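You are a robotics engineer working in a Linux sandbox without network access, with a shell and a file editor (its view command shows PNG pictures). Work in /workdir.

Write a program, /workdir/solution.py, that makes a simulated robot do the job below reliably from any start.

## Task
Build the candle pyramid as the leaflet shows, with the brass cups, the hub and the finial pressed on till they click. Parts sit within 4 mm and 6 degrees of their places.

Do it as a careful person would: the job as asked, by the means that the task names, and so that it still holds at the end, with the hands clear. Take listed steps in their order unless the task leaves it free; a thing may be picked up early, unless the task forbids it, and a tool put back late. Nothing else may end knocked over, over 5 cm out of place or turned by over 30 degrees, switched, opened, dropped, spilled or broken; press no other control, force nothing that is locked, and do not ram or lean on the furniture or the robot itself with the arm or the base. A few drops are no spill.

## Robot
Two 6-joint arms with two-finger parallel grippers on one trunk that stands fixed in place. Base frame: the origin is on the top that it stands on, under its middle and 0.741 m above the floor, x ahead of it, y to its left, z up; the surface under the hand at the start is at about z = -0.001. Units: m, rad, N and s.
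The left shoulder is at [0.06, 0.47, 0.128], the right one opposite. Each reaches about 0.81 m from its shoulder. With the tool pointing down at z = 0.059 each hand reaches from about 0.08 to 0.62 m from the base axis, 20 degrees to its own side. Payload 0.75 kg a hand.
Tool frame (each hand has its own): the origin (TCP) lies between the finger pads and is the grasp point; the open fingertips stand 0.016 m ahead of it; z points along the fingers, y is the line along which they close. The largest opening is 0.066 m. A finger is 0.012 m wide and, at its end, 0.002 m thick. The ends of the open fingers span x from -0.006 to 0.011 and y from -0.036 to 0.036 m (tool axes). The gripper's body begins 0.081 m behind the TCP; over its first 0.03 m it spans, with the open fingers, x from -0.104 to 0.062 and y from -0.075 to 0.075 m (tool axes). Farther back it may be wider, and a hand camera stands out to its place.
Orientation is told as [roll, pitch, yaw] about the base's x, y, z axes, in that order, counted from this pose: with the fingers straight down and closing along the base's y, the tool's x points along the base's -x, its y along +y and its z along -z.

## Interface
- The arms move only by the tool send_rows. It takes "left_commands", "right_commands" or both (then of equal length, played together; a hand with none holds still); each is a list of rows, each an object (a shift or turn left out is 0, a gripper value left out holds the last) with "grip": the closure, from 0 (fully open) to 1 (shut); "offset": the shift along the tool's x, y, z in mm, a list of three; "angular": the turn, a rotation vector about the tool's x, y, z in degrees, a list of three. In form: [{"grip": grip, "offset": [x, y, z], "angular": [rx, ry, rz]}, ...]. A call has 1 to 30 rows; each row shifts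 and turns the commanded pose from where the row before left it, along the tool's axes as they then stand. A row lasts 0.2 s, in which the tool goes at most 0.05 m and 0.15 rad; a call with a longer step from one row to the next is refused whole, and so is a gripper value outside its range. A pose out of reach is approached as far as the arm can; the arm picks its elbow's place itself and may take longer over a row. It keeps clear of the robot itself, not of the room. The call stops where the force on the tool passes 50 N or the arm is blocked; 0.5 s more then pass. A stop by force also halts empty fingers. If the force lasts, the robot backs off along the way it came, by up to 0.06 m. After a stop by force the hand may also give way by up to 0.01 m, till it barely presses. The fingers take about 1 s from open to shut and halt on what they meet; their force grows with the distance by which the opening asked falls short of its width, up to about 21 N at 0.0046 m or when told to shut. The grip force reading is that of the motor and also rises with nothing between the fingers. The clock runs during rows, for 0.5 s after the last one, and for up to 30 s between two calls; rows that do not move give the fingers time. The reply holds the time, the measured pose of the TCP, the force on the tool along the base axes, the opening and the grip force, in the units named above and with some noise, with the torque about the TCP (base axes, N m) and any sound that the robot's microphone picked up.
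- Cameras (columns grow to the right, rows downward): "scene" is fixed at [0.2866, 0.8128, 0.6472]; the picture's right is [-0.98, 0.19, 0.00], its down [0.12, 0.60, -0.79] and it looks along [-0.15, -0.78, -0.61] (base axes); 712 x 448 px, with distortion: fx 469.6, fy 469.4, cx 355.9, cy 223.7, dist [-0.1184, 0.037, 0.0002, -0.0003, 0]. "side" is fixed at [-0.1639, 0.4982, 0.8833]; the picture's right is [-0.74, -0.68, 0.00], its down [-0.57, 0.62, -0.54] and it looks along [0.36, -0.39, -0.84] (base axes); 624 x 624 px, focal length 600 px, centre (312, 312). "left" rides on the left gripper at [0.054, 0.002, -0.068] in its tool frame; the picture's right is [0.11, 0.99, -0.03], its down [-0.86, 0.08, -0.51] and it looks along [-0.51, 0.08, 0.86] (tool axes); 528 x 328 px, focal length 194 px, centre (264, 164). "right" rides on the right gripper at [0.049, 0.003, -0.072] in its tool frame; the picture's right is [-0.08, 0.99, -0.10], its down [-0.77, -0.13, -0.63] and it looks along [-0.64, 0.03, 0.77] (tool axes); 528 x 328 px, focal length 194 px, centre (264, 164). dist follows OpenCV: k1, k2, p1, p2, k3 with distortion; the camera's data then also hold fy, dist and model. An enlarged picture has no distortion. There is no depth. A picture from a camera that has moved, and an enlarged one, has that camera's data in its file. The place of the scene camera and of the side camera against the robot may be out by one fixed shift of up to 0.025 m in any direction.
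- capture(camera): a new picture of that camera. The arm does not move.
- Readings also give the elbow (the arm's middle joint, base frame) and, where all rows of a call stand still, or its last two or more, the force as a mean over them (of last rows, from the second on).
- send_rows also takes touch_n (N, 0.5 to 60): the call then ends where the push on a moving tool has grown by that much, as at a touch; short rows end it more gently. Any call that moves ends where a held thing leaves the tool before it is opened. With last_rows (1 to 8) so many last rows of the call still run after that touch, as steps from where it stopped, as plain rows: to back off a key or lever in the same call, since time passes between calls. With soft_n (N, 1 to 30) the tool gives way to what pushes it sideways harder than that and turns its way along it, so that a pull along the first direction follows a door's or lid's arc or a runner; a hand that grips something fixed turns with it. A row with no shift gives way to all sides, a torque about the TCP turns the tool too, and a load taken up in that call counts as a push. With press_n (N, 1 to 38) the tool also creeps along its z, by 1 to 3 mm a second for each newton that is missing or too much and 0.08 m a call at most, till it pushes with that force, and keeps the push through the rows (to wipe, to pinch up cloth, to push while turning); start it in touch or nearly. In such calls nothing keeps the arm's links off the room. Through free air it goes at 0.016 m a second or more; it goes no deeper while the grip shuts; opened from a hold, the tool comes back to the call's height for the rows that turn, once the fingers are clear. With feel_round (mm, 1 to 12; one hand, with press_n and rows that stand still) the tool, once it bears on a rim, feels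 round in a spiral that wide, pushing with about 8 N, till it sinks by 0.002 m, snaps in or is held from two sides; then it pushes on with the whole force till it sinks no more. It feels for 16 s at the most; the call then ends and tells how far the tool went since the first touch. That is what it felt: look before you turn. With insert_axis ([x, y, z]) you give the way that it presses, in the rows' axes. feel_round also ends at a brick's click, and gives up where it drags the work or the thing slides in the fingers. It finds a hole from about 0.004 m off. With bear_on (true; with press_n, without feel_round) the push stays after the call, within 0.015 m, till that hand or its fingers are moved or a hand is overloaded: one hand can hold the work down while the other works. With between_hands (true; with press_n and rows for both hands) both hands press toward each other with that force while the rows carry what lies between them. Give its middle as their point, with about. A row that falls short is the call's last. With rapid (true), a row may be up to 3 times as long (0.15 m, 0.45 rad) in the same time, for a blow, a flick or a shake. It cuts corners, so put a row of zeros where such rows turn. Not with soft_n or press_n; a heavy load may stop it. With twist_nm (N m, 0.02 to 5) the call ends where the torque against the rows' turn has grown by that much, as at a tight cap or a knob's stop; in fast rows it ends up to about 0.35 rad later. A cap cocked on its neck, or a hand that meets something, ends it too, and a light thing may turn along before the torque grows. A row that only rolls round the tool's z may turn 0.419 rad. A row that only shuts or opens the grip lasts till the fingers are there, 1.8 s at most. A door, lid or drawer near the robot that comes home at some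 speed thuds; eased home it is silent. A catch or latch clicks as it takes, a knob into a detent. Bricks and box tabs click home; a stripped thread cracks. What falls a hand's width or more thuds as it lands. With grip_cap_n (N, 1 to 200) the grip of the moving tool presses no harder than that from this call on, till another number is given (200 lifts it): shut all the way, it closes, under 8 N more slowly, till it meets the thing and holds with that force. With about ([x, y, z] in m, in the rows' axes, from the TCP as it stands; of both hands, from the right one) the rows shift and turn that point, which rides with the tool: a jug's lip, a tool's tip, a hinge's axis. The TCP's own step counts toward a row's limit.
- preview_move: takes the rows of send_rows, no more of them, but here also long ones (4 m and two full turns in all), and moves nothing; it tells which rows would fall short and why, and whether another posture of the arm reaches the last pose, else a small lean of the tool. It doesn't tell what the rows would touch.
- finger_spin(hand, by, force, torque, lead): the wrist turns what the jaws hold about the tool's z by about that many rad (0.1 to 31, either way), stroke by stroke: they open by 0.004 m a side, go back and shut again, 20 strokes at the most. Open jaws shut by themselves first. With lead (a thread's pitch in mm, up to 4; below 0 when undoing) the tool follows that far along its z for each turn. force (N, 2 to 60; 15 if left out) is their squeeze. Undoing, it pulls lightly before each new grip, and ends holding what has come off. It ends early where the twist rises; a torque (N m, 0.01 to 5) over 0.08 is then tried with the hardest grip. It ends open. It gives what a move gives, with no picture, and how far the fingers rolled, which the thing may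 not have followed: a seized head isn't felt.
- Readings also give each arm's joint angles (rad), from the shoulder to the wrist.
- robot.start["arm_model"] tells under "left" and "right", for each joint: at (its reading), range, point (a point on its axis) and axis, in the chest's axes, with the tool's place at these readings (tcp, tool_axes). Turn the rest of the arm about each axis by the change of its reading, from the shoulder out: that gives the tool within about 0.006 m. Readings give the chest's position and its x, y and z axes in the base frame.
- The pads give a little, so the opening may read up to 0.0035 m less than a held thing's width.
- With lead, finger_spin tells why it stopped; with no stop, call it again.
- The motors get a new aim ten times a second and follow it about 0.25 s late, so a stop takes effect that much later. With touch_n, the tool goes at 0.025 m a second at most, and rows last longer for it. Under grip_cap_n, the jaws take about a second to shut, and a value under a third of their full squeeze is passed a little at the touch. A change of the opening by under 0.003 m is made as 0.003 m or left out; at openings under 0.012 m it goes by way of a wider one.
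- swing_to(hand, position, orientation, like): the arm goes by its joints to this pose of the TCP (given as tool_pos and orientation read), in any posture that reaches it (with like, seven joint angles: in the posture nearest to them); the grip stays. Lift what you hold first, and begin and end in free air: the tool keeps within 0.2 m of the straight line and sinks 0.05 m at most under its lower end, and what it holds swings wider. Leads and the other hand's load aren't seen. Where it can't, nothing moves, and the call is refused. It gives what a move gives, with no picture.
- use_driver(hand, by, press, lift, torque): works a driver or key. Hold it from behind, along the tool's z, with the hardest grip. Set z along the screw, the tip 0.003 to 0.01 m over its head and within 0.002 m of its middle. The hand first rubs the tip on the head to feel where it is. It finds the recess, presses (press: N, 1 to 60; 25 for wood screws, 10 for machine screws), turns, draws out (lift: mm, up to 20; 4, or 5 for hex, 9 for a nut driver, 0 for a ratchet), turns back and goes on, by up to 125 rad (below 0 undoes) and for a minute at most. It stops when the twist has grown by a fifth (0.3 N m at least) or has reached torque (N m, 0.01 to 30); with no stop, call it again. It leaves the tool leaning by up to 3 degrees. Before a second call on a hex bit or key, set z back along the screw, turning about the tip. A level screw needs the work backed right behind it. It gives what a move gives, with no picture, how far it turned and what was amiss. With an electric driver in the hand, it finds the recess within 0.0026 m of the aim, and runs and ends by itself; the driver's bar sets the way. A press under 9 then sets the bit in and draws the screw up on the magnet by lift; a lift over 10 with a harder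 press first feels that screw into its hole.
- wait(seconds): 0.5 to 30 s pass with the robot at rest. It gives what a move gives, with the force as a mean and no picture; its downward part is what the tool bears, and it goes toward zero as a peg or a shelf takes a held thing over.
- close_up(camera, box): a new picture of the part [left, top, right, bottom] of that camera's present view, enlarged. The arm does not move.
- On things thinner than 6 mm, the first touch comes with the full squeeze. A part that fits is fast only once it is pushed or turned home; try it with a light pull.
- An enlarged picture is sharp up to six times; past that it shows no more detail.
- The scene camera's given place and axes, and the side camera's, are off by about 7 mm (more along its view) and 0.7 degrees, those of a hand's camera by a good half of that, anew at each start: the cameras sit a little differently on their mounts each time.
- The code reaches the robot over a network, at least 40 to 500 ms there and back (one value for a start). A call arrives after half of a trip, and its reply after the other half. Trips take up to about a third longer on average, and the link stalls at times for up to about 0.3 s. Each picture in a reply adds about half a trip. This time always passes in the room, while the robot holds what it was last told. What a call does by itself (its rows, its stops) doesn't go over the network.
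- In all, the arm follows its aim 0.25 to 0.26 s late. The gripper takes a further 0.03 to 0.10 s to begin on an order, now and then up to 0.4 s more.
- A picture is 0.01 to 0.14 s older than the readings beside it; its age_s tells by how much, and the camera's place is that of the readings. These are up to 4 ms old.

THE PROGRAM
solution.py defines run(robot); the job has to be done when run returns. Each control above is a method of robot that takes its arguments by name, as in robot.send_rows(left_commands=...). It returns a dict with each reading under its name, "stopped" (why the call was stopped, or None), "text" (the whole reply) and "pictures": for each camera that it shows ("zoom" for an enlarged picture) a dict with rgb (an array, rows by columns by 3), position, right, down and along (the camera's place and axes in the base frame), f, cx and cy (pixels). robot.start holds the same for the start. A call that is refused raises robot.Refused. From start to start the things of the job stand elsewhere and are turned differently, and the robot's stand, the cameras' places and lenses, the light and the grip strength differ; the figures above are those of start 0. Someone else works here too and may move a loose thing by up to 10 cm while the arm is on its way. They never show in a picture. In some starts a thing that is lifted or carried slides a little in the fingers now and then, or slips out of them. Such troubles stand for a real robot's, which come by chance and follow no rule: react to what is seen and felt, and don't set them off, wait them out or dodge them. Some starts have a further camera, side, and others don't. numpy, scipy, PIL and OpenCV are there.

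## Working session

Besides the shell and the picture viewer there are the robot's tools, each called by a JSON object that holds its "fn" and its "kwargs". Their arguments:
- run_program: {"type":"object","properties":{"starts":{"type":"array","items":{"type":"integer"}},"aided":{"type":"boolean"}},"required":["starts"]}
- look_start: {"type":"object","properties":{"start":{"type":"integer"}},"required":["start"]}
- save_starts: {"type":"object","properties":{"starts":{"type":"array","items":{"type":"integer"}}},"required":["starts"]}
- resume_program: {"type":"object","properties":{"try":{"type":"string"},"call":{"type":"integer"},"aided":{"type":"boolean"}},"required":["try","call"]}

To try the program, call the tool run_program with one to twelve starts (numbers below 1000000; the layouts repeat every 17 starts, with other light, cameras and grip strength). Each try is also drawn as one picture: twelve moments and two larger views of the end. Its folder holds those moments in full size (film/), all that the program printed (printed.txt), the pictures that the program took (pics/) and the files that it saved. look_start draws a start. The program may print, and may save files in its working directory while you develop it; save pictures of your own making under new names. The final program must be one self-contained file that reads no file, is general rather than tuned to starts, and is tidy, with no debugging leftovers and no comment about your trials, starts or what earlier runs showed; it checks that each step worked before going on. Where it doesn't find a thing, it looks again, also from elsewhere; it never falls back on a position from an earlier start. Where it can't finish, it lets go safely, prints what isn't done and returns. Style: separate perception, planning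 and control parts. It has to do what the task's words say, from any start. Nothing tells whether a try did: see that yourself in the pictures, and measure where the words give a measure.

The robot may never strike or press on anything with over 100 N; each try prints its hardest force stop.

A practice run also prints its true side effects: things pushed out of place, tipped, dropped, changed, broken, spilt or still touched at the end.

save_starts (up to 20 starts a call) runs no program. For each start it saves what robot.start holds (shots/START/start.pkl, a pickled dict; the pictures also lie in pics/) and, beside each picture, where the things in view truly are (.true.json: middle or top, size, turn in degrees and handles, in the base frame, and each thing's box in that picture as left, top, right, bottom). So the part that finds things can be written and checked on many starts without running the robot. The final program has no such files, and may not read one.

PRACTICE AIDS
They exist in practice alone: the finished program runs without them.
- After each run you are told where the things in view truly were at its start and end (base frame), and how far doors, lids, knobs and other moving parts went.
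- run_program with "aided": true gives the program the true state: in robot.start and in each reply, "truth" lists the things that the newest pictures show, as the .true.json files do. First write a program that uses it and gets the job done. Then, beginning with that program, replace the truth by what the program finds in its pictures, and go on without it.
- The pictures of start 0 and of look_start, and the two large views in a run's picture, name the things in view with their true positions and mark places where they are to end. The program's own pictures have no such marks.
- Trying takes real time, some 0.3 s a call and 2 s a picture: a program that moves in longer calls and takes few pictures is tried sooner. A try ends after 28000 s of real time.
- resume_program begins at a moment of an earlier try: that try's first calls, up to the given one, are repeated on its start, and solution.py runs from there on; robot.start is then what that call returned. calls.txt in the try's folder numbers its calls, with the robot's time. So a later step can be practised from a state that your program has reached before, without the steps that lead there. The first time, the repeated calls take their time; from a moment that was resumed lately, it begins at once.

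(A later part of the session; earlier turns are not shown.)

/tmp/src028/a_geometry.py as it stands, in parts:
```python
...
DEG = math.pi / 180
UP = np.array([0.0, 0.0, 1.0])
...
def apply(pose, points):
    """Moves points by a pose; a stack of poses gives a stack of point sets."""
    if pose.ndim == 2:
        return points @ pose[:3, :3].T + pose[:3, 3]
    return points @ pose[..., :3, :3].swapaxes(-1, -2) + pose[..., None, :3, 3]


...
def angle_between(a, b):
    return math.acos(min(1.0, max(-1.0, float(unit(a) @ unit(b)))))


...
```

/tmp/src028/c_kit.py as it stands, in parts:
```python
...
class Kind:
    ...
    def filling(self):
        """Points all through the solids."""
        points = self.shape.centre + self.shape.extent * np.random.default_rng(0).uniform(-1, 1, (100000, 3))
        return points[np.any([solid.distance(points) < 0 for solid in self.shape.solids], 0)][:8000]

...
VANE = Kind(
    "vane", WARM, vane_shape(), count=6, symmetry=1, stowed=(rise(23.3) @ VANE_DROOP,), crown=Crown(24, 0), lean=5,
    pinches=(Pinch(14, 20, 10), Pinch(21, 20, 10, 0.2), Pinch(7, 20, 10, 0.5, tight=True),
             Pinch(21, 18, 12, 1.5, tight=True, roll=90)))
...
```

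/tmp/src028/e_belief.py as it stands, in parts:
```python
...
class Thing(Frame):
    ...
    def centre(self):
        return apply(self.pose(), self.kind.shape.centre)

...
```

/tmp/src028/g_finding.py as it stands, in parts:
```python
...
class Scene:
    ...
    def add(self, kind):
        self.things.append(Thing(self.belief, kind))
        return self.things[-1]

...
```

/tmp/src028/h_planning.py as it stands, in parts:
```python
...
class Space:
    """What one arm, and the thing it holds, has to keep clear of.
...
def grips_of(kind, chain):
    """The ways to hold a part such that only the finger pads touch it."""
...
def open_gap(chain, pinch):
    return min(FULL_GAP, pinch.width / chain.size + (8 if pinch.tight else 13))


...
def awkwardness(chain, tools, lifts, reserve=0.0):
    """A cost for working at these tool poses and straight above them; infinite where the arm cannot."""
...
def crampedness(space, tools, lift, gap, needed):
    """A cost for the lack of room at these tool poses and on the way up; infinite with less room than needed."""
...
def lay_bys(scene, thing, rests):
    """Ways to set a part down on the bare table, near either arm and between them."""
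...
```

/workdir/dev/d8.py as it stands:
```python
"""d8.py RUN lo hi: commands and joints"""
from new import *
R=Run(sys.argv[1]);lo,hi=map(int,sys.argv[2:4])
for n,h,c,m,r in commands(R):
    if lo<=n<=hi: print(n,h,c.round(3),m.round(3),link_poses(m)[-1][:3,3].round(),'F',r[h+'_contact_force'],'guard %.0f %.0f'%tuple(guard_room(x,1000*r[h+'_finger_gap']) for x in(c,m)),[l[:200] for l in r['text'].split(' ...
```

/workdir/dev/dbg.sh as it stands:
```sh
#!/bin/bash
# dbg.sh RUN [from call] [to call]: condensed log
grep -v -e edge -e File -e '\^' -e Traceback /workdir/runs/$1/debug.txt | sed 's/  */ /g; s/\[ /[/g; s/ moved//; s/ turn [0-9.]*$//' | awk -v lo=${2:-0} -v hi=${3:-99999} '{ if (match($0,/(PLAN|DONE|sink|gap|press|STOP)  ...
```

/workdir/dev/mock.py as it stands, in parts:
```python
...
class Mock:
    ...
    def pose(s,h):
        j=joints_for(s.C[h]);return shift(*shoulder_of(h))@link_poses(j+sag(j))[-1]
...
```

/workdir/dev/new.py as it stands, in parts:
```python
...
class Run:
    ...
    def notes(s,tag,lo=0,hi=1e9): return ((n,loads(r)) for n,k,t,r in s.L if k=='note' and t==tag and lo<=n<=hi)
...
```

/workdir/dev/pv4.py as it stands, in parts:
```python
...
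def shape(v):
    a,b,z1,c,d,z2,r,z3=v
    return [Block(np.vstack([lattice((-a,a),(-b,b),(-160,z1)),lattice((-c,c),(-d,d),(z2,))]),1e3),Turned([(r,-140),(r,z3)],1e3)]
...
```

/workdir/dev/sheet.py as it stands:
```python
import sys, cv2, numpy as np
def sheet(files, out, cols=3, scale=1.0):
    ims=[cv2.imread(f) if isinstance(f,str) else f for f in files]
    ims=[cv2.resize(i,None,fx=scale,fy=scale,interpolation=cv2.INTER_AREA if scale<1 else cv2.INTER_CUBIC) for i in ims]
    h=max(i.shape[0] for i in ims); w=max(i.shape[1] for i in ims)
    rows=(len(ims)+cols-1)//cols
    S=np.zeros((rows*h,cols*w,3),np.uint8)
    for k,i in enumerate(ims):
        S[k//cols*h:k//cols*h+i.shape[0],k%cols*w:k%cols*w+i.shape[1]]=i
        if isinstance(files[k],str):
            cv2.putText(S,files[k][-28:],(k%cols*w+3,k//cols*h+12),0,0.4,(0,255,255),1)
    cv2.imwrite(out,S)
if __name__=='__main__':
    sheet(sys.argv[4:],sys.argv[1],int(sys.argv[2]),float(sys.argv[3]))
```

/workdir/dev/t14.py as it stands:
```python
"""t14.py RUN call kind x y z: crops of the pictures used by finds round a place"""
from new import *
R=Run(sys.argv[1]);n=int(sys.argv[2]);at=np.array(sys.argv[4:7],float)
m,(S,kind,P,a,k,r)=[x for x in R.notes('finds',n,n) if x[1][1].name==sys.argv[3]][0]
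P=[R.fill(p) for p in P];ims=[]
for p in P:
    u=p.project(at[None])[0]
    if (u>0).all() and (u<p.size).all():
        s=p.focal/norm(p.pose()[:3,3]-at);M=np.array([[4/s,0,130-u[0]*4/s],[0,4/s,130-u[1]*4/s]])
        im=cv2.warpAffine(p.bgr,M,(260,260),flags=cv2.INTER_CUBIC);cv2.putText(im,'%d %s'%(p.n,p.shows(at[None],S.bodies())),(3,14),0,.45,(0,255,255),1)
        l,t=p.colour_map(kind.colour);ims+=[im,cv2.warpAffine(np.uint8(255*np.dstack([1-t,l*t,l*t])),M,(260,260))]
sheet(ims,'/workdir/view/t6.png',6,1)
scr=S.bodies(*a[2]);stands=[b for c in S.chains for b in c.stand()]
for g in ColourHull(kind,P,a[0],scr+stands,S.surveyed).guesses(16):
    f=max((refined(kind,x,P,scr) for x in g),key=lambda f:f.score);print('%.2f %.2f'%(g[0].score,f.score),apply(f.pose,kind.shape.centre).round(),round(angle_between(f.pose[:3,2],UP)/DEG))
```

View /workdir/runs/028_start56/film.png

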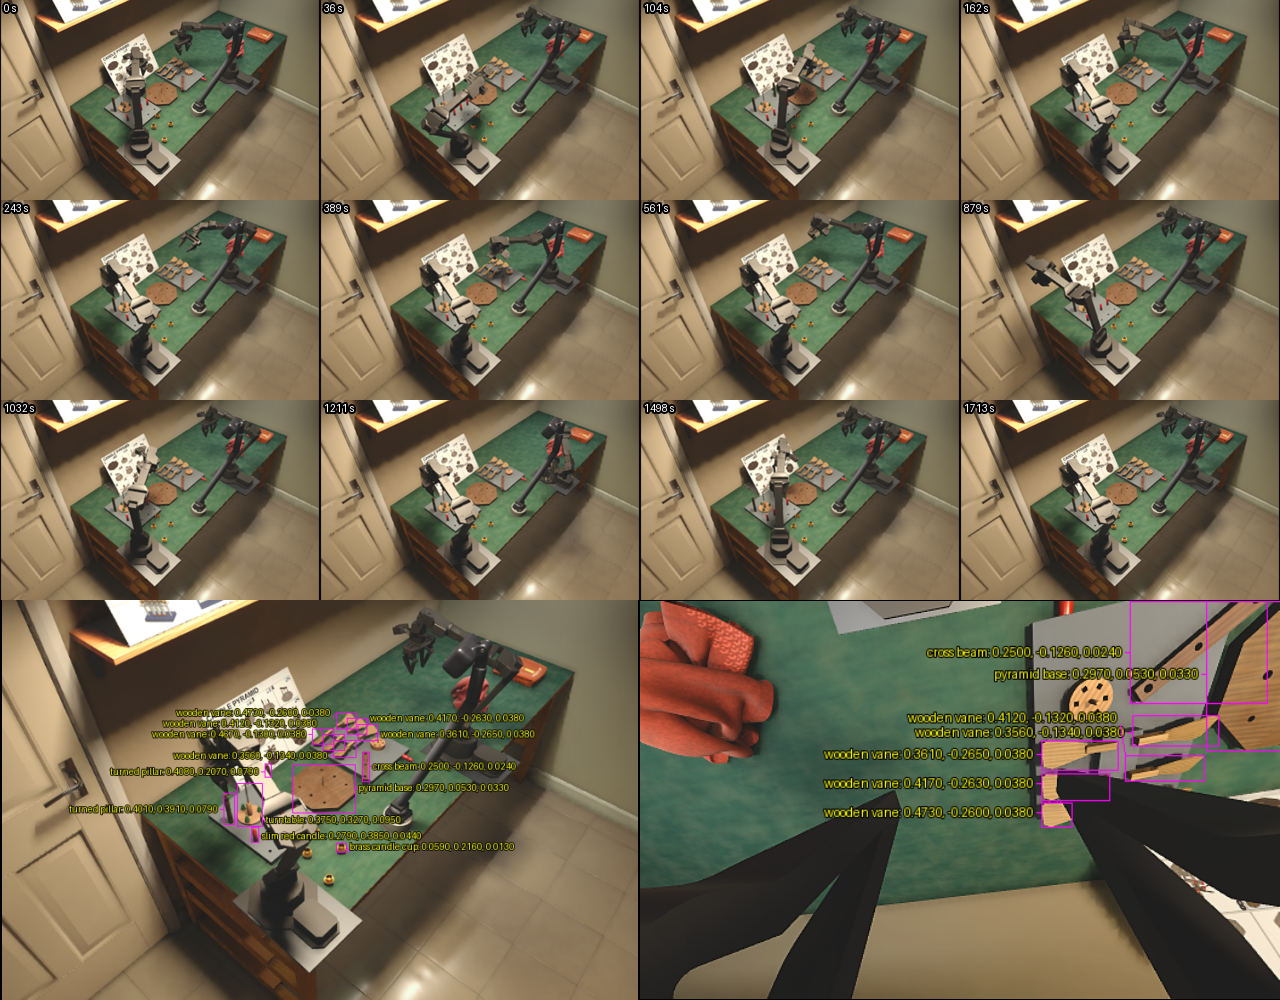

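```bash
cd /workdir/dev && python t14.py 028_start56 154 candle 170 -269 10; cp ../view/t6.png ../view/t6b.png; python t14.py 028_start56 154 candle 270 250 45 >/dev/null; python - <<'E'
import cv2,numpy as np
a,b=cv2.imread('../view/t6.png'),cv2.imread('../view/t6b.png');w=max(a.shape[1],b.shape[1])
cv2.imwrite('../view/t6.png',np.vstack([np.pad(x,((0,0),(0,w-x.shape[1]),(0,0))) for x in (a[:520],b[:260])]))
E
cat ../src/f_pictures.py
```

```text
0.62 0.87 [273. 191.  40.] 0
0.61 0.93 [266. 364.  41.] 0
0.60 0.87 [ 170. -269.   10.] 91
0.59 0.89 [269. 308.  41.] 3
0.58 0.91 [271. 249.  40.] 0
0.57 0.87 [ 170. -269.   10.] 91
0.50 0.39 [268. 326.  20.] 91
0.35 0.28 [271. 221.  25.] 87
0.35 0.32 [269. 282.  22.] 87
0.17 0.14 [ 179. -245.   50.] 18
0.15 0.10 [ 166. -256.   34.] 20


# ======================================================================================
# Perception: matching a shape's edges to pictures.
# ======================================================================================

DIRECTIONS = 12
DARK_LEVEL = 20


def contrast(change):
    """A change of colour, with hue counting for more than brightness."""
    mean = change.mean(-1, keepdims=True)
    return mean + 2.5 * (change - mean)


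def ramp(values, low, high):
    return np.clip((values - low) / (high - low), 0, 1)


def balance(images):
    """Gains that undo a camera's tint and exposure. The bluest things in this room are the grey ones."""
    tones = np.log(np.vstack([cv2.resize(np.float32(image), (132, 82), interpolation=cv2.INTER_AREA).reshape(-1, 3)
                              for image in images]) + 1)
    brightness, yellow = tones.mean(1, keepdims=True), tones[:, 1] - tones[:, 2]
    tint = np.median((tones - brightness)[yellow <= np.percentile(yellow, 30)], 0)
    return np.float32(130 * np.exp(-tint - np.percentile(brightness, 80)))


class View:
    """What a hand camera takes in, with the arms in a given posture."""

    def __init__(self, chain, posture, lens):
        self.chain, self.posture = chain, posture
        self.focal, self.centre = lens["f"], np.array([lens["cx"], lens["cy"]]) - 0.5
        self.size = np.array(np.shape(lens["rgb"])[1::-1])

    def pose(self):
        return self.chain.camera.pose(self.posture)

    def project(self, points):
        local = apply(inverse(self.pose()), points)
        return local[..., :2] / np.maximum(local[..., 2:], 1) * self.focal + self.centre

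    def robot_screens(self):
        return [body for chain, stance in self.posture.items()
                for body in chain.bodies(*stance)[:2 if chain is self.chain else None]]

    def shows(self, points, screens):
        """Which of the points are in the picture and not hidden by the robot or these bodies."""
        pixels, eye = self.project(points), self.pose()[:3, 3]
        shown = ((pixels > 3) & (pixels < self.size - 4)).all(1)
        for _, shape, pose in screens + self.robot_screens():
            into = inverse(pose)
            shown[shown] = ~shape.hides(apply(into, points[shown]), apply(into, eye), 0.3)
        return shown

    def covered_by(self, body):
        """The pixels within the body's convex outline."""
        points, mask = apply(body.pose, body.shape.skin), np.zeros(self.size[::-1], np.uint8)
        points = points[apply(inverse(self.pose()), points)[:, 2] > 3]
        if len(points):
            rim = cv2.convexHull(np.int32(self.project(points)))
            cv2.fillConvexPoly(mask, rim, 1)
            cv2.polylines(mask, [rim], True, 1, 3)
        return mask > 0


class Picture(View):
    def __init__(self, chain, posture, data):
        super().__init__(chain, posture, data)
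        self.raw = cv2.GaussianBlur(np.float32(data["rgb"]), (0, 0), 0.7)
        self.ridge_maps = {}

    @cached_property
    def image(self):
        return self.raw * self.chain.gain

    @cached_property
    def edge_maps(self):
        """How strong an edge each pixel shows, for each direction."""
        tone = np.log(self.image + DARK_LEVEL)
        gx, gy = contrast(cv2.Sobel(tone, -1, 1, 0) / 8), contrast(cv2.Sobel(tone, -1, 0, 1) / 8)
        xx, xy, yy = (gx * gx).mean(2), (gx * gy).mean(2), (gy * gy).mean(2)
        maps = []
        for i in range(DIRECTIONS):
            c, s = math.cos(i * math.pi / DIRECTIONS), math.sin(i * math.pi / DIRECTIONS)
            across = c * c * xx + 2 * c * s * xy + s * s * yy
            energy = np.maximum(across - 5 * (xx + yy - across), 0)
            maps.append(np.uint8(255 * energy / (energy + 0.045 ** 2)))
        return maps

    def ridges(self, tolerance):
        """The edge maps, widened by this many pixels."""
        if tolerance not in self.ridge_maps:
            width = 2 * tolerance + 1
            self.ridge_maps[tolerance] = np.array([
                cv2.blur(cv2.dilate(layer, np.ones((width, width))), (width, width)) for layer in self.edge_maps])
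        return self.ridge_maps[tolerance]

    def crossings(self, pixels, normals, reach):
        """The edges met along each normal: their offsets, and their strengths from 0 to 1."""
        steps = np.arange(-reach - 1.5, reach + 1.6, 0.5)
        line = pixels[:, None] + steps[:, None] * normals[:, None]
        aside = 1.5 * normals[:, None, ::-1] * [1, -1]
        lines = [cv2.remap(self.image, np.float32(line + side * aside), None, cv2.INTER_CUBIC,
                           borderMode=cv2.BORDER_REPLICATE) for side in (-1, 0, 1)]
        profile = sum(lines) / 3
        level = cv2.blur(profile, (13, 1))[:, 1:-1] + DARK_LEVEL
        change = profile[:, 2:] - profile[:, :-2]
        across = (contrast(change / level) ** 2).mean(2)
        along = (contrast((lines[2] - lines[0])[:, 1:-1] / (3 * level)) ** 2).mean(2)
        steepness = norm(contrast(change), axis=2)
        before, here, after = steepness[:, :-2], steepness[:, 1:-1], steepness[:, 2:]
        energy = np.maximum(across - 3 * along, 0)[:, 1:-1] * ((here >= before) & (here > after))
        offsets = steps[2:-2] + np.clip(0.25 * (before - after) / np.minimum(before - 2 * here + after, -1e-6), -1, 1)
        return offsets, energy / (energy + 0.03 ** 2)

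    def colour_map(self, colour):
        """How much each pixel has this colour, and how much it tells about it."""
        red, green, blue = np.moveaxis(np.log(self.image + 5), 2, 0)
        warm, reddish = ramp(red - green, 0.05, 0.12), ramp(red - 2 * green + blue, 0.3, 0.5)
        glare = ramp(self.raw[..., 0], 225, 245)
        if colour == WARM:
            return warm * (1 - reddish), np.maximum(warm, 1 - 0.9 * glare)
        if colour == RED:
            return reddish, np.maximum(reddish, 1 - 0.9 * glare)
        pale = ramp(red - green, -0.12, -0.06)
        return pale * ramp(blue, math.log(160), math.log(200)) if colour == WHITE else pale, 1 - warm


class Outline:
    """The edges that a shape should show in a picture, and how a twist of the shape moves them."""

    def __init__(self, picture, shape, pose, screens, spacing):
        self.picture, self.seen = picture, inverse(picture.pose()) @ pose
        points, planes, sorts = shape.edges(inverse(self.seen)[:3, 3], spacing / picture.focal)
        shown = picture.shows(apply(pose, points), screens)
        points, self.sorts, axes = points[shown], sorts[shown], self.seen[:3, :3]
        local = apply(self.seen, points)
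        rays, self.scales = local[:, :2] / local[:, 2:], picture.focal / local[:, 2]
        self.pixels = rays * picture.focal + picture.centre
        self.normals = unit(planes[shown] @ axes[:2].T)
        slope = (axes[:2] - rays[:, :, None] * axes[2]) * self.scales[:, None, None]
        self.motion = np.concatenate([slope, np.cross(points[:, None], slope)], 2)
        self.across = (self.motion * self.normals[:, :, None]).sum(1)
        self.weights = np.where(self.sorts == CREASE, 0.3, 1.0)

    def scores(self, twists, tolerance):
        some = slice(None, None, len(self.pixels) // 150 + 1)
        moved = self.pixels[some, :, None] + self.motion[some] @ twists.T + 0.5
        column, row = (np.clip(moved[:, i], 0, self.picture.size[i] - 1).astype(int) for i in range(2))
        heading = np.arctan2(self.normals[some, 1], self.normals[some, 0])
        layer = np.round(heading * DIRECTIONS / math.pi).astype(int) % DIRECTIONS
        return some.step * self.weights[some] @ self.picture.ridges(tolerance)[layer[:, None], row, column] / 255


def search(outlines, covariance):
    """The twist, drawn from this covariance, that lays the outlines best on the pictures' edges."""
    root = np.linalg.cholesky(covariance + doubt(0.01, 0.01))
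    across = np.vstack([outline.across for outline in outlines]) @ root
    grip, total = across.T @ across / len(across), sum(outline.weights.sum() for outline in outlines)
    draws = np.vstack([np.zeros(6), dice.normal(size=(1500, 6))])
    for tolerance in [t for t in (16, 8, 4) if t < math.sqrt(np.trace(grip)) / 2] + [2, 2, 1]:
        scores = sum(outline.scores(draws @ root.T, tolerance) for outline in outlines) / total
        best = draws[np.argsort(0.004 * (draws ** 2).sum(1) - scores)[:20]]
        scatter = np.linalg.cholesky(inverse(3 * np.eye(6) + 3 * grip / tolerance ** 2))
        draws = np.vstack([best, np.repeat(best, 30, 0) + dice.normal(size=(600, 6)) @ scatter.T])
    return root @ draws[0]


Match = namedtuple("Match", "outline information pull found count")


def snap(outlines, covariance, origin, reach):
    """Draws the outlines onto the nearest edges. Gives the twist and each picture's match."""
    crossings = [outline.picture.crossings(outline.pixels, outline.normals, reach) for outline in outlines]
    stiffness, twist = inverse(covariance + doubt(0.01, 0.01)), np.zeros(6)
    for slack in np.geomspace(reach, max(1.0, reach / 3), 5):
        matches = []
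        for outline, (offsets, strengths) in zip(outlines, crossings):
            misses = (offsets - (outline.across @ twist)[:, None]) / np.hypot(slack, 0.2 * outline.scales)[:, None]
            support = strengths / (1 + misses ** 2) ** 2
            chosen = np.arange(len(support)), support.argmax(1)
            weights = support[chosen] * min(0.5, 15 / len(support)) / (0.4 ** 2 + (0.2 * outline.scales) ** 2)
            found = outline.weights @ (strengths / (1 + misses ** 4)).max(1)
            matches.append(Match(outline, (outline.across.T * weights) @ outline.across,
                                 (outline.across.T * weights) @ offsets[chosen], found, outline.weights.sum()))
        twist = np.linalg.solve(stiffness + sum(match.information for match in matches),
                                stiffness @ origin + sum(match.pull for match in matches))
    return twist, matches


def outlines_of(shape, pose, pictures, screens, spacing=2.0):
    outlines = [Outline(picture, shape, pose, screens, spacing) for picture in pictures]
    return [outline for outline in outlines if outline.weights.sum() >= 10]


def fit(shape, guess, covariance, pictures, screens):
    """The pose near the guess at which the shape matches the pictures, and the matches."""
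    pose, matches = guess, []
    for share in (1.0, 0.15):
        outlines = outlines_of(shape, pose, pictures, screens, 3.0)
        if outlines:
            pose = pose @ nudge(search(outlines, share * covariance))
    for reach in (4, 2.5):
        outlines = outlines_of(shape, pose, pictures, screens)
        twist, matches = snap(outlines, covariance, twist_of(inverse(pose) @ guess), reach)
        pose = pose @ nudge(twist)
    return pose, matches


def quality(matches):
    """The share of the expected edges that the pictures show."""
    return sum(match.found for match in matches) / (sum(match.count for match in matches) + 3)


def sighting_of(thing, match, slack=0):
    covariance = inverse(match.information + inverse(doubt(300, 300)))
    rows = np.linalg.cholesky(inverse(covariance + slack)).T
    return Sighting(thing, match.outline.picture, match.outline.seen, rows, rows @ covariance @ match.pull)
```

View /workdir/view/t6.png

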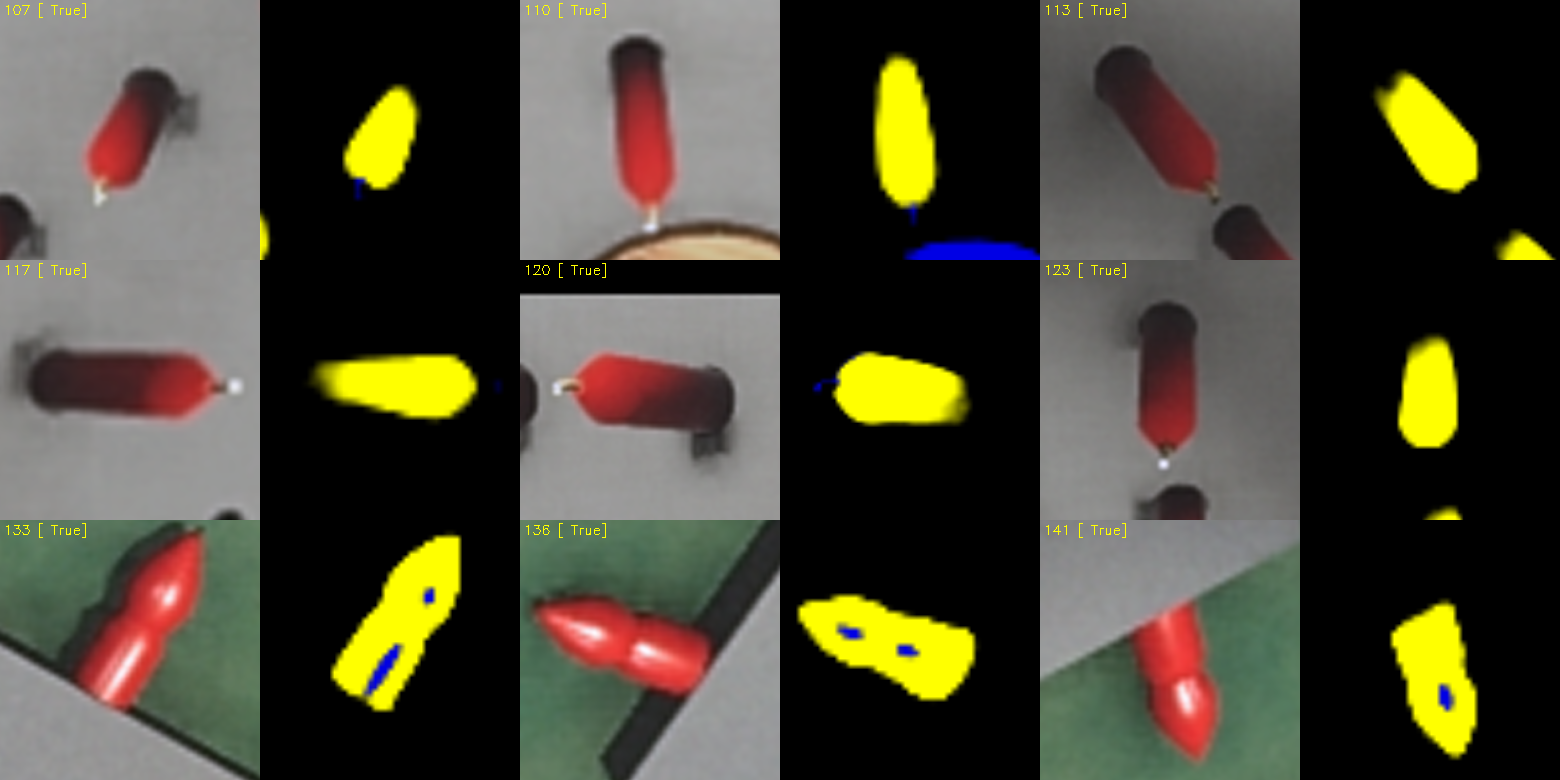

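```bash
cd /workdir/dev && ./dbg.sh 028_start74 1000 1070 | cut -c1-130; ./dbg.sh 028_start74 1330 1400 | head -12; python - <<'E'
from mock import *
R=Run('028_start74')
for n,(B,part,step) in R.notes('plan',1030,1400):
    P=part.pose();print(n,part.centre().round(),P[:3,3].round(),round(math.atan2(P[1,0],P[0,0])/DEG),round(angle_between(P[:3,2],UP)/DEG),part.hemmed_in,part.setbacks)
E
```

```text
 PLAN 1003 vane right (14, 20) lean 6/27 lay-by [216. 86. 1.]
 see vane [1007] q=0.94 [0. 0. -0.] tilt 3.5
 sink 1009 +5 left -0.1 z 42.4 [-0.4 -0.8] F 1
 gap 1015 right nominal 9.1
 see vane [1018] q=0.91 [0.3 -0. 0. ] tilt 1.4
 PLAN 1018 vane right (14, 20) lean 10/27 lay-by [216. 86. 1.]
 see vane [1021] q=0.85 [0.1 0.1 0.3] tilt 30.0
 sink 1023 +4 left -0.4 z 5.8 [0. 0.4] F 2
 see vane [1035, 1038] q=0.07 [0. 0. 0.] tilt 30.0
 finds vane 1038 []
 finds vane 1048 [(112, 123, 9, 169)]
 see vane [1051, 1054] q=0.82 [0.2 -0.1 0.8] tilt 168.7
Trying again, as there is no way to bring the vane to its place.
 see vane [1060, 1064] q=0.91 [-0.6 -0.9 1. ] tilt 3.5
 PLAN 1064 vane right (14, 20) lean 6/27 lay-by [104. -190. 1.]
 see vane [1068] q=0.93 [-0.4 0.1 -0.2] tilt 3.5
 sink 1070 +6 left -1.2 z 41.5 [0.2 0.4] F 2
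1054 [112. 122.  10.] [99. 81. 24.] 76 169 0 0
1064 [ 444. -114.   36.] [ 454. -157.   24.] 103 4 0 0
1080 [ 444. -115.   64.] [ 454. -157.   48.] 103 2 0 0
1096 [ 150. -186.    5.] [ 104. -191.    1.] -2 30 0 0
1115 [ 151. -186.   29.] [ 106. -191.   24.] -2 31 0 0
1151 [ 523. -222.   36.] [ 513. -179.   24.] -76 4 0 0
1165 [ 524. -221.   66.] [ 514. -179.   51.] -76 1 0 0
1181 [ 149. -187.    5.] [ 104. -192.    1.] -3 30 0 0
1199 [ 150. -186.   28.] [ 104. -191.   24.] -2 30 0 0
1229 [ 495. -101.   36.] [ 505. -145.   24.] 104 4 0 0
1245 [ 494. -102.   62.] [ 505. -144.   47.] 104 0 0 0
1262 [ 150. -185.    5.] [ 114. -157.    1.] -47 30 0 0
1297 [ 149. -186.   29.] [ 113. -158.   24.] -47 31 0 0
1330 [113. 123.  10.] [100.  81.  24.] 76 169 1 1
1335 [113. 123.  10.] [99. 81. 24.] 76 168 2 2
1340 [113. 123.  10.] [99. 81. 24.] 76 168 3 3
1345 [113. 123.  10.] [99. 81. 24.] 76 168 4 4
1350 [113. 123.  10.] [100.  81.  24.] 76 168 5 5
1354 [113. 123.  10.] [100.  81.  24.] 76 169 6 6
1359 [112. 123.  10.] [99. 81. 24.] 76 168 7 7
1363 [113. 123.   9.] [99. 81. 24.] 76 168 8 8
1367 [113. 122.   9.] [99. 81. 24.] 76 168 9 9
1371 [113. 122.   9.] [99. 81. 24.] 76 168 10 10
```

```bash
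cd /workdir/dev && python d8.py 028_start74 1021 1036 | cut -c1-200; cat t6.py; python - <<'E'
from new import *
R=Run('028_start74')
for n,k,t,r in R.L:
    if 1022<=n<=1036 and k!='note':print(n,k,r.get('right_finger_gap'),r.get('right_contact_force'),r.get('right_tool_pos'),r.get('heard'))
ims=[cv2.resize(cv2.imread(R.files[n]),(528,328)) for n in sorted(R.files) if 1018<=n<=1054]
sheet(ims,'/workdir/view/t6.png',3,1)
E
```

```text
1022 right [ 1.45  0.62  1.3  -0.48  0.86  2.4 ] [ 1.45  0.65  1.31 -0.48  0.86  2.4 ] [137. 564. -82.] F [-0.2, 0.2, -1.0] guard 344 345 []
1023 right [ 1.45  0.66  1.33 -0.5   0.81  2.44] [ 1.45  0.67  1.33 -0.5   0.81  2.45] [ 137.  566. -101.] F [-0.4, 1.1, 1.7] guard 345 345 []
1024 right [ 1.45  0.66  1.34 -0.5   0.8   2.45] [ 1.45  0.68  1.34 -0.5   0.81  2.45] [ 137.  564. -104.] F [0.2, 1.9, 1.9] guard 343 344 []
1025 right [ 1.45  0.67  1.34 -0.5   0.79  2.45] [ 1.45  0.68  1.34 -0.51  0.8   2.46] [ 137.  564. -105.] F [-0.1, 1.2, 2.0] guard 343 344 []
1026 right [ 1.45  0.67  1.34 -0.51  0.79  2.46] [ 1.45  0.68  1.34 -0.51  0.79  2.46] [ 137.  564. -109.] F [0.1, 1.9, 1.0] guard 343 344 []
1027 right [ 1.45  0.67  1.34 -0.51  0.79  2.46] [ 1.45  0.68  1.34 -0.51  0.8   2.46] [ 137.  564. -110.] F [-0.2, 0.2, 1.9] guard 344 344 []
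1028 right [ 1.45  0.66  1.33 -0.51  0.79  2.46] [ 1.45  0.68  1.34 -0.51  0.79  2.46] [ 137.  564. -110.] F [-0.2, 1.6, -0.4] guard 344 344 []
1029 right [ 1.45  0.66  1.33 -0.51  0.79  2.46] [ 1.45  0.68  1.34 -0.51  0.79  2.46] [ 137.  564. -110.] F [-0.1, 1.5, -0.6] guard 344 344 []
1030 right [ 1.47  0.58  1.38 -0.5   0.83  2.46] [ 1.47  0.61  1.38 -0.5   0.83  2.46] [129. 555. -84.] F [0.3, 4.6, -0.4] guard 331 334 []
1031 right [ 0.35 -0.47  1.8  -0.07  1.79  0.35] [ 0.36 -0.46  1.81 -0.08  1.78  0.37] [207.  61. 161.] F [2.4, 1.5, 2.8] guard 184 180 []
1032 right [ 0.34 -0.47  1.81 -0.07  1.79  0.34] [ 0.34 -0.46  1.81 -0.08  1.78  0.34] [205.  58. 161.] F [1.9, 1.0, 1.4] guard 184 180 []
1033 left [-0.34 -0.47  1.8   0.05  1.77 -0.36] [-0.34 -0.46  1.81  0.05  1.77 -0.36] [208. -64. 161.] F [0.2, -0.6, 0.4] guard 185 180 []
1034 left [-1.49 -0.03  2.27  0.64  0.7  -0.51] [-1.49 -0.03  2.27  0.65  0.7  -0.51] [ 106. -332.  -61.] F [0.6, -0.9, 1.1] guard 133 132 []
1036 left [-1.48 -0.04  2.27  0.65  0.7  -0.51] [-1.49 -0.03  2.27  0.64  0.7  -0.51] [ 106. -332.  -62.] F [0.1, 1.2, -1.1] guard 133 132 []
from new import *
R=Run(sys.argv[1]);want=[int(x) for x in sys.argv[2:]];ims={}
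for n,(S,th,P,q) in R.notes('observed',min(want),max(want)+12):
    for p in P:
        if p.n in want:
            R.fill(p);B=[Body(t,t.kind.shape,t.pose(p.posture)) for t in S.things if not t.lost]
            ims[p.n]=draw(p,B,B,1,'%s %s'%(p.chain.side,p.pose()[:3,3].round()))
sheet([ims[k] for k in sorted(ims)],'/workdir/view/t6.png',3,1)
1022 swing_to 0.0088 [-0.2, 0.2, -1.0] [0.1969, 0.0944, 0.0462] None
1023 send_rows 0.0088 [-0.4, 1.1, 1.7] [0.1972, 0.0957, 0.0268] None
1024 send_rows 0.0088 [0.2, 1.9, 1.9] [0.1969, 0.0943, 0.024] None
1025 send_rows 0.0088 [-0.1, 1.2, 2.0] [0.1967, 0.0942, 0.0229] None
1026 send_rows 0.0088 [0.1, 1.9, 1.0] [0.1968, 0.0938, 0.0191] None
1027 send_rows 0.0088 [-0.2, 0.2, 1.9] [0.1969, 0.0938, 0.0178] None
1028 send_rows 0.0088 [-0.2, 1.6, -0.4] [0.1966, 0.094, 0.0177] None
1029 send_rows 0.0231 [-0.1, 1.5, -0.6] [0.1966, 0.094, 0.0177] None
1030 send_rows 0.0231 [0.3, 4.6, -0.4] [0.1889, 0.0853, 0.0441] None
1031 send_rows 0.0231 [2.4, 1.5, 2.8] [0.2673, -0.4094, 0.2892] None
1032 send_rows 0.0231 [1.9, 1.0, 1.4] [0.2654, -0.4123, 0.2891] None
1033 swing_to 0.0231 [2.4, 1.4, 1.5] [0.2654, -0.4122, 0.2891] None
1034 send_rows 0.0231 [1.8, 1.7, 1.6] [0.2654, -0.4123, 0.2891] None
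1035 close_up None None None None
1036 swing_to 0.0231 [2.3, 0.8, 1.5] [0.2654, -0.4122, 0.2891] None
```

View /workdir/view/t6.png

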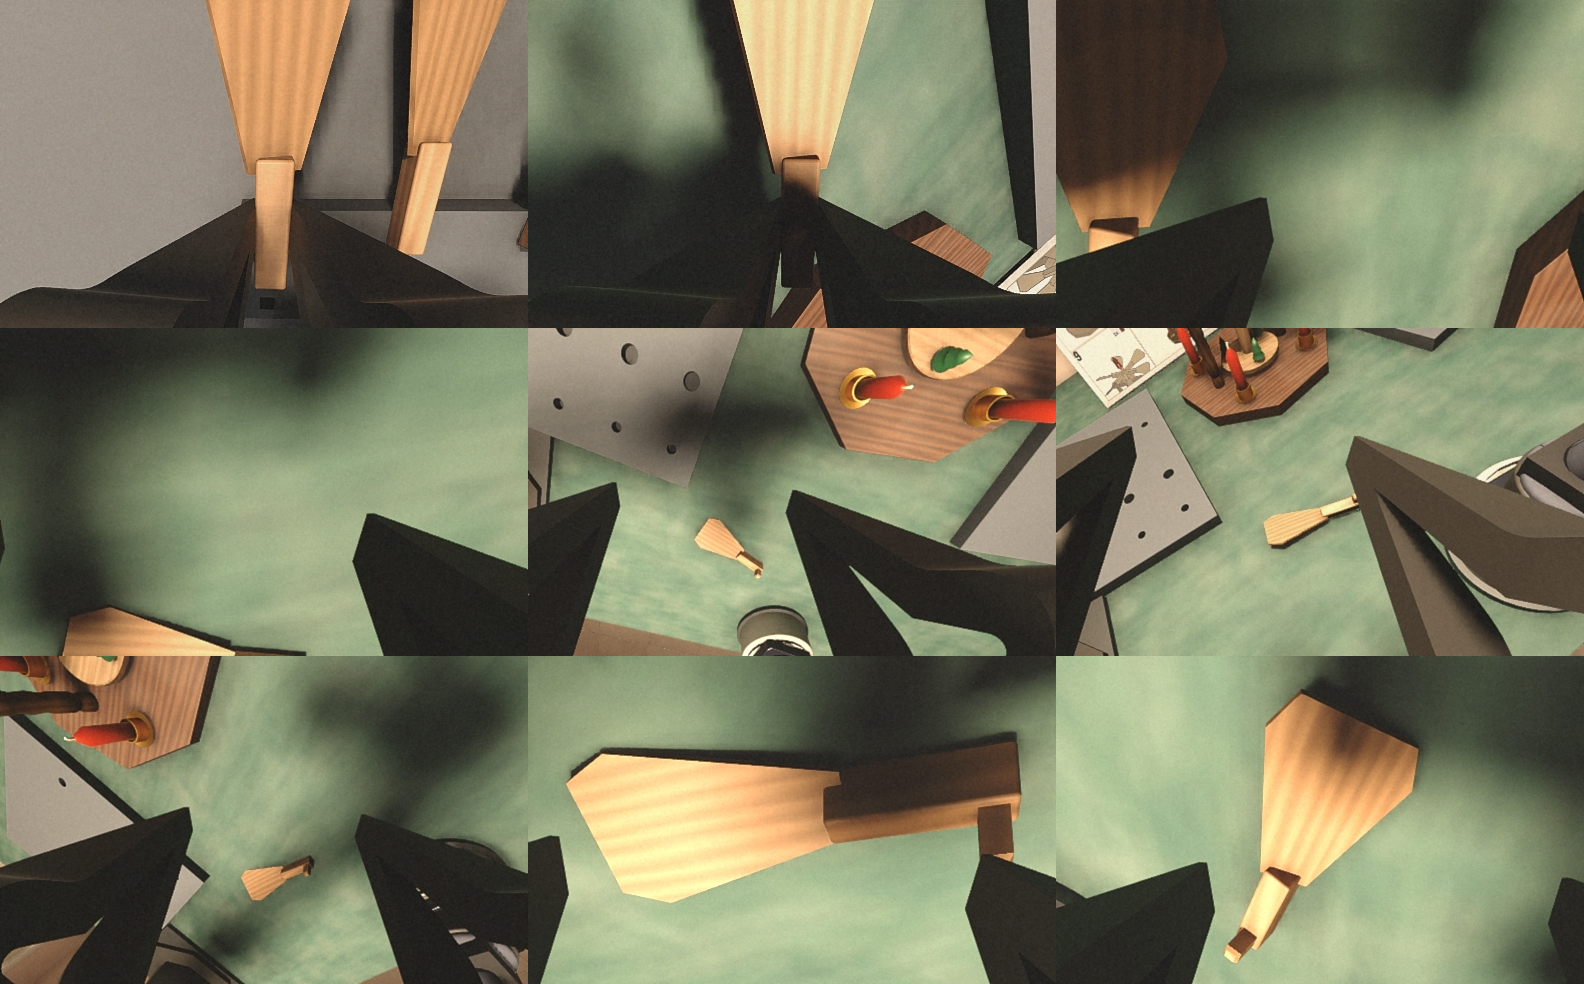

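```bash
cd /workdir/dev && cat > t18.py <<'E'
from mock import *
R=Run('028_start74')
n,(B,part,step)=list(R.notes('plan',1330,1330))[0];S=B.scene
for r in VANE.rests: print('up in vane frame',r[2,:3].round(2),'roll',round(math.atan2(r[2,1],r[2,2])/DEG),'CoM h',apply(r,VANE.filling.mean(0))[2].round(1),'pinch h',apply(r,np.array([14,0,18.]))[2].round(1))
c=S.chains[0];G=list(grips_of(VANE,c));sp=Space(S,c,part)
print(len(G))
for P in VANE.pinches: print(P[:2],P.roll,sorted({round(math.atan2(-g.pose[2 if not P.roll else 1,2],-g.pose[0,2])/DEG) for g in G if g.pinch is P}))
for r in VANE.rests:
    ok={}
    for st in lay_bys(S,part,[r]):
        if st.pose[1,3]<100:continue
        for g in G:
            T=(st.pose@g.pose)[None];a=awkwardness(c,T,25)
            if np.isfinite(a[0]):
                a=a+crampedness(sp,T,25,open_gap(c,g.pinch),0.7)
                if np.isfinite(a[0]):ok.setdefault((g.pinch.x,g.pinch.roll),set()).add(round(math.atan2(-g.pose[2 if not g.pinch.roll else 1,2],-g.pose[0,2])/DEG))
    print(r[2,:3].round(2),{k:sorted(v) for k,v in ok.items()})
E
python t18.py
```

```text
up in vane frame [ 0.    0.22 -0.97] roll 167 CoM h 7.3 pinch h 6.9
up in vane frame [ 0.    0.72 -0.7 ] roll 134 CoM h 7.9 pinch h 7.7
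up in vane frame [ 0.13 -0.97  0.2 ] roll -79 CoM h 11.1 pinch h 8.3
up in vane frame [-0.18 -0.46  0.87] roll -28 CoM h 10.1 pinch h 14.4
up in vane frame [-0.11 -0.68  0.72] roll -43 CoM h 10.5 pinch h 13.1
up in vane frame [1. 0. 0.] roll 90 CoM h 41.2 pinch h 18.7
139
(14, 20) 0 [-180, -170, -160, -150, -140, -130, -120, -110, -100, -90, -80, 70, 80, 90, 100, 110, 120, 130, 140, 150, 160, 170, 180]
(21, 20) 0 [-180, -170, -160, -130, 150, 160, 170, 180]
(7, 20) 0 [-180, -170, -160, -150, -140, -130, -120, -110, -100, -90, -80, -70, -60, 50, 60, 70, 80, 90, 100, 110, 120, 130, 140, 150, 160, 170, 180]
(21, 18) 90 [-120, -110, -100, -90, -80, -70, -60, -50, -40, 50, 60, 70, 80, 90, 100, 110, 120]
[ 0.    0.22 -0.97] {}
[ 0.    0.72 -0.7 ] {}
[ 0.13 -0.97  0.2 ] {(21, 90): [-110, -100, -90, -80, -70, -60]}
[-0.18 -0.46  0.87] {(14, 0): [70, 80, 90, 100, 110, 120, 130, 140, 150], (7, 0): [50, 60, 70, 80, 90, 100, 110, 120, 130, 140, 150, 160], (21, 0): [150]}
[-0.11 -0.68  0.72] {(14, 0): [90, 100, 110], (7, 0): [60, 70, 80, 90, 100, 110, 120, 130, 140]}
[1. 0. 0.] {(21, 90): [-60, -50, -40, 50, 60]}
```

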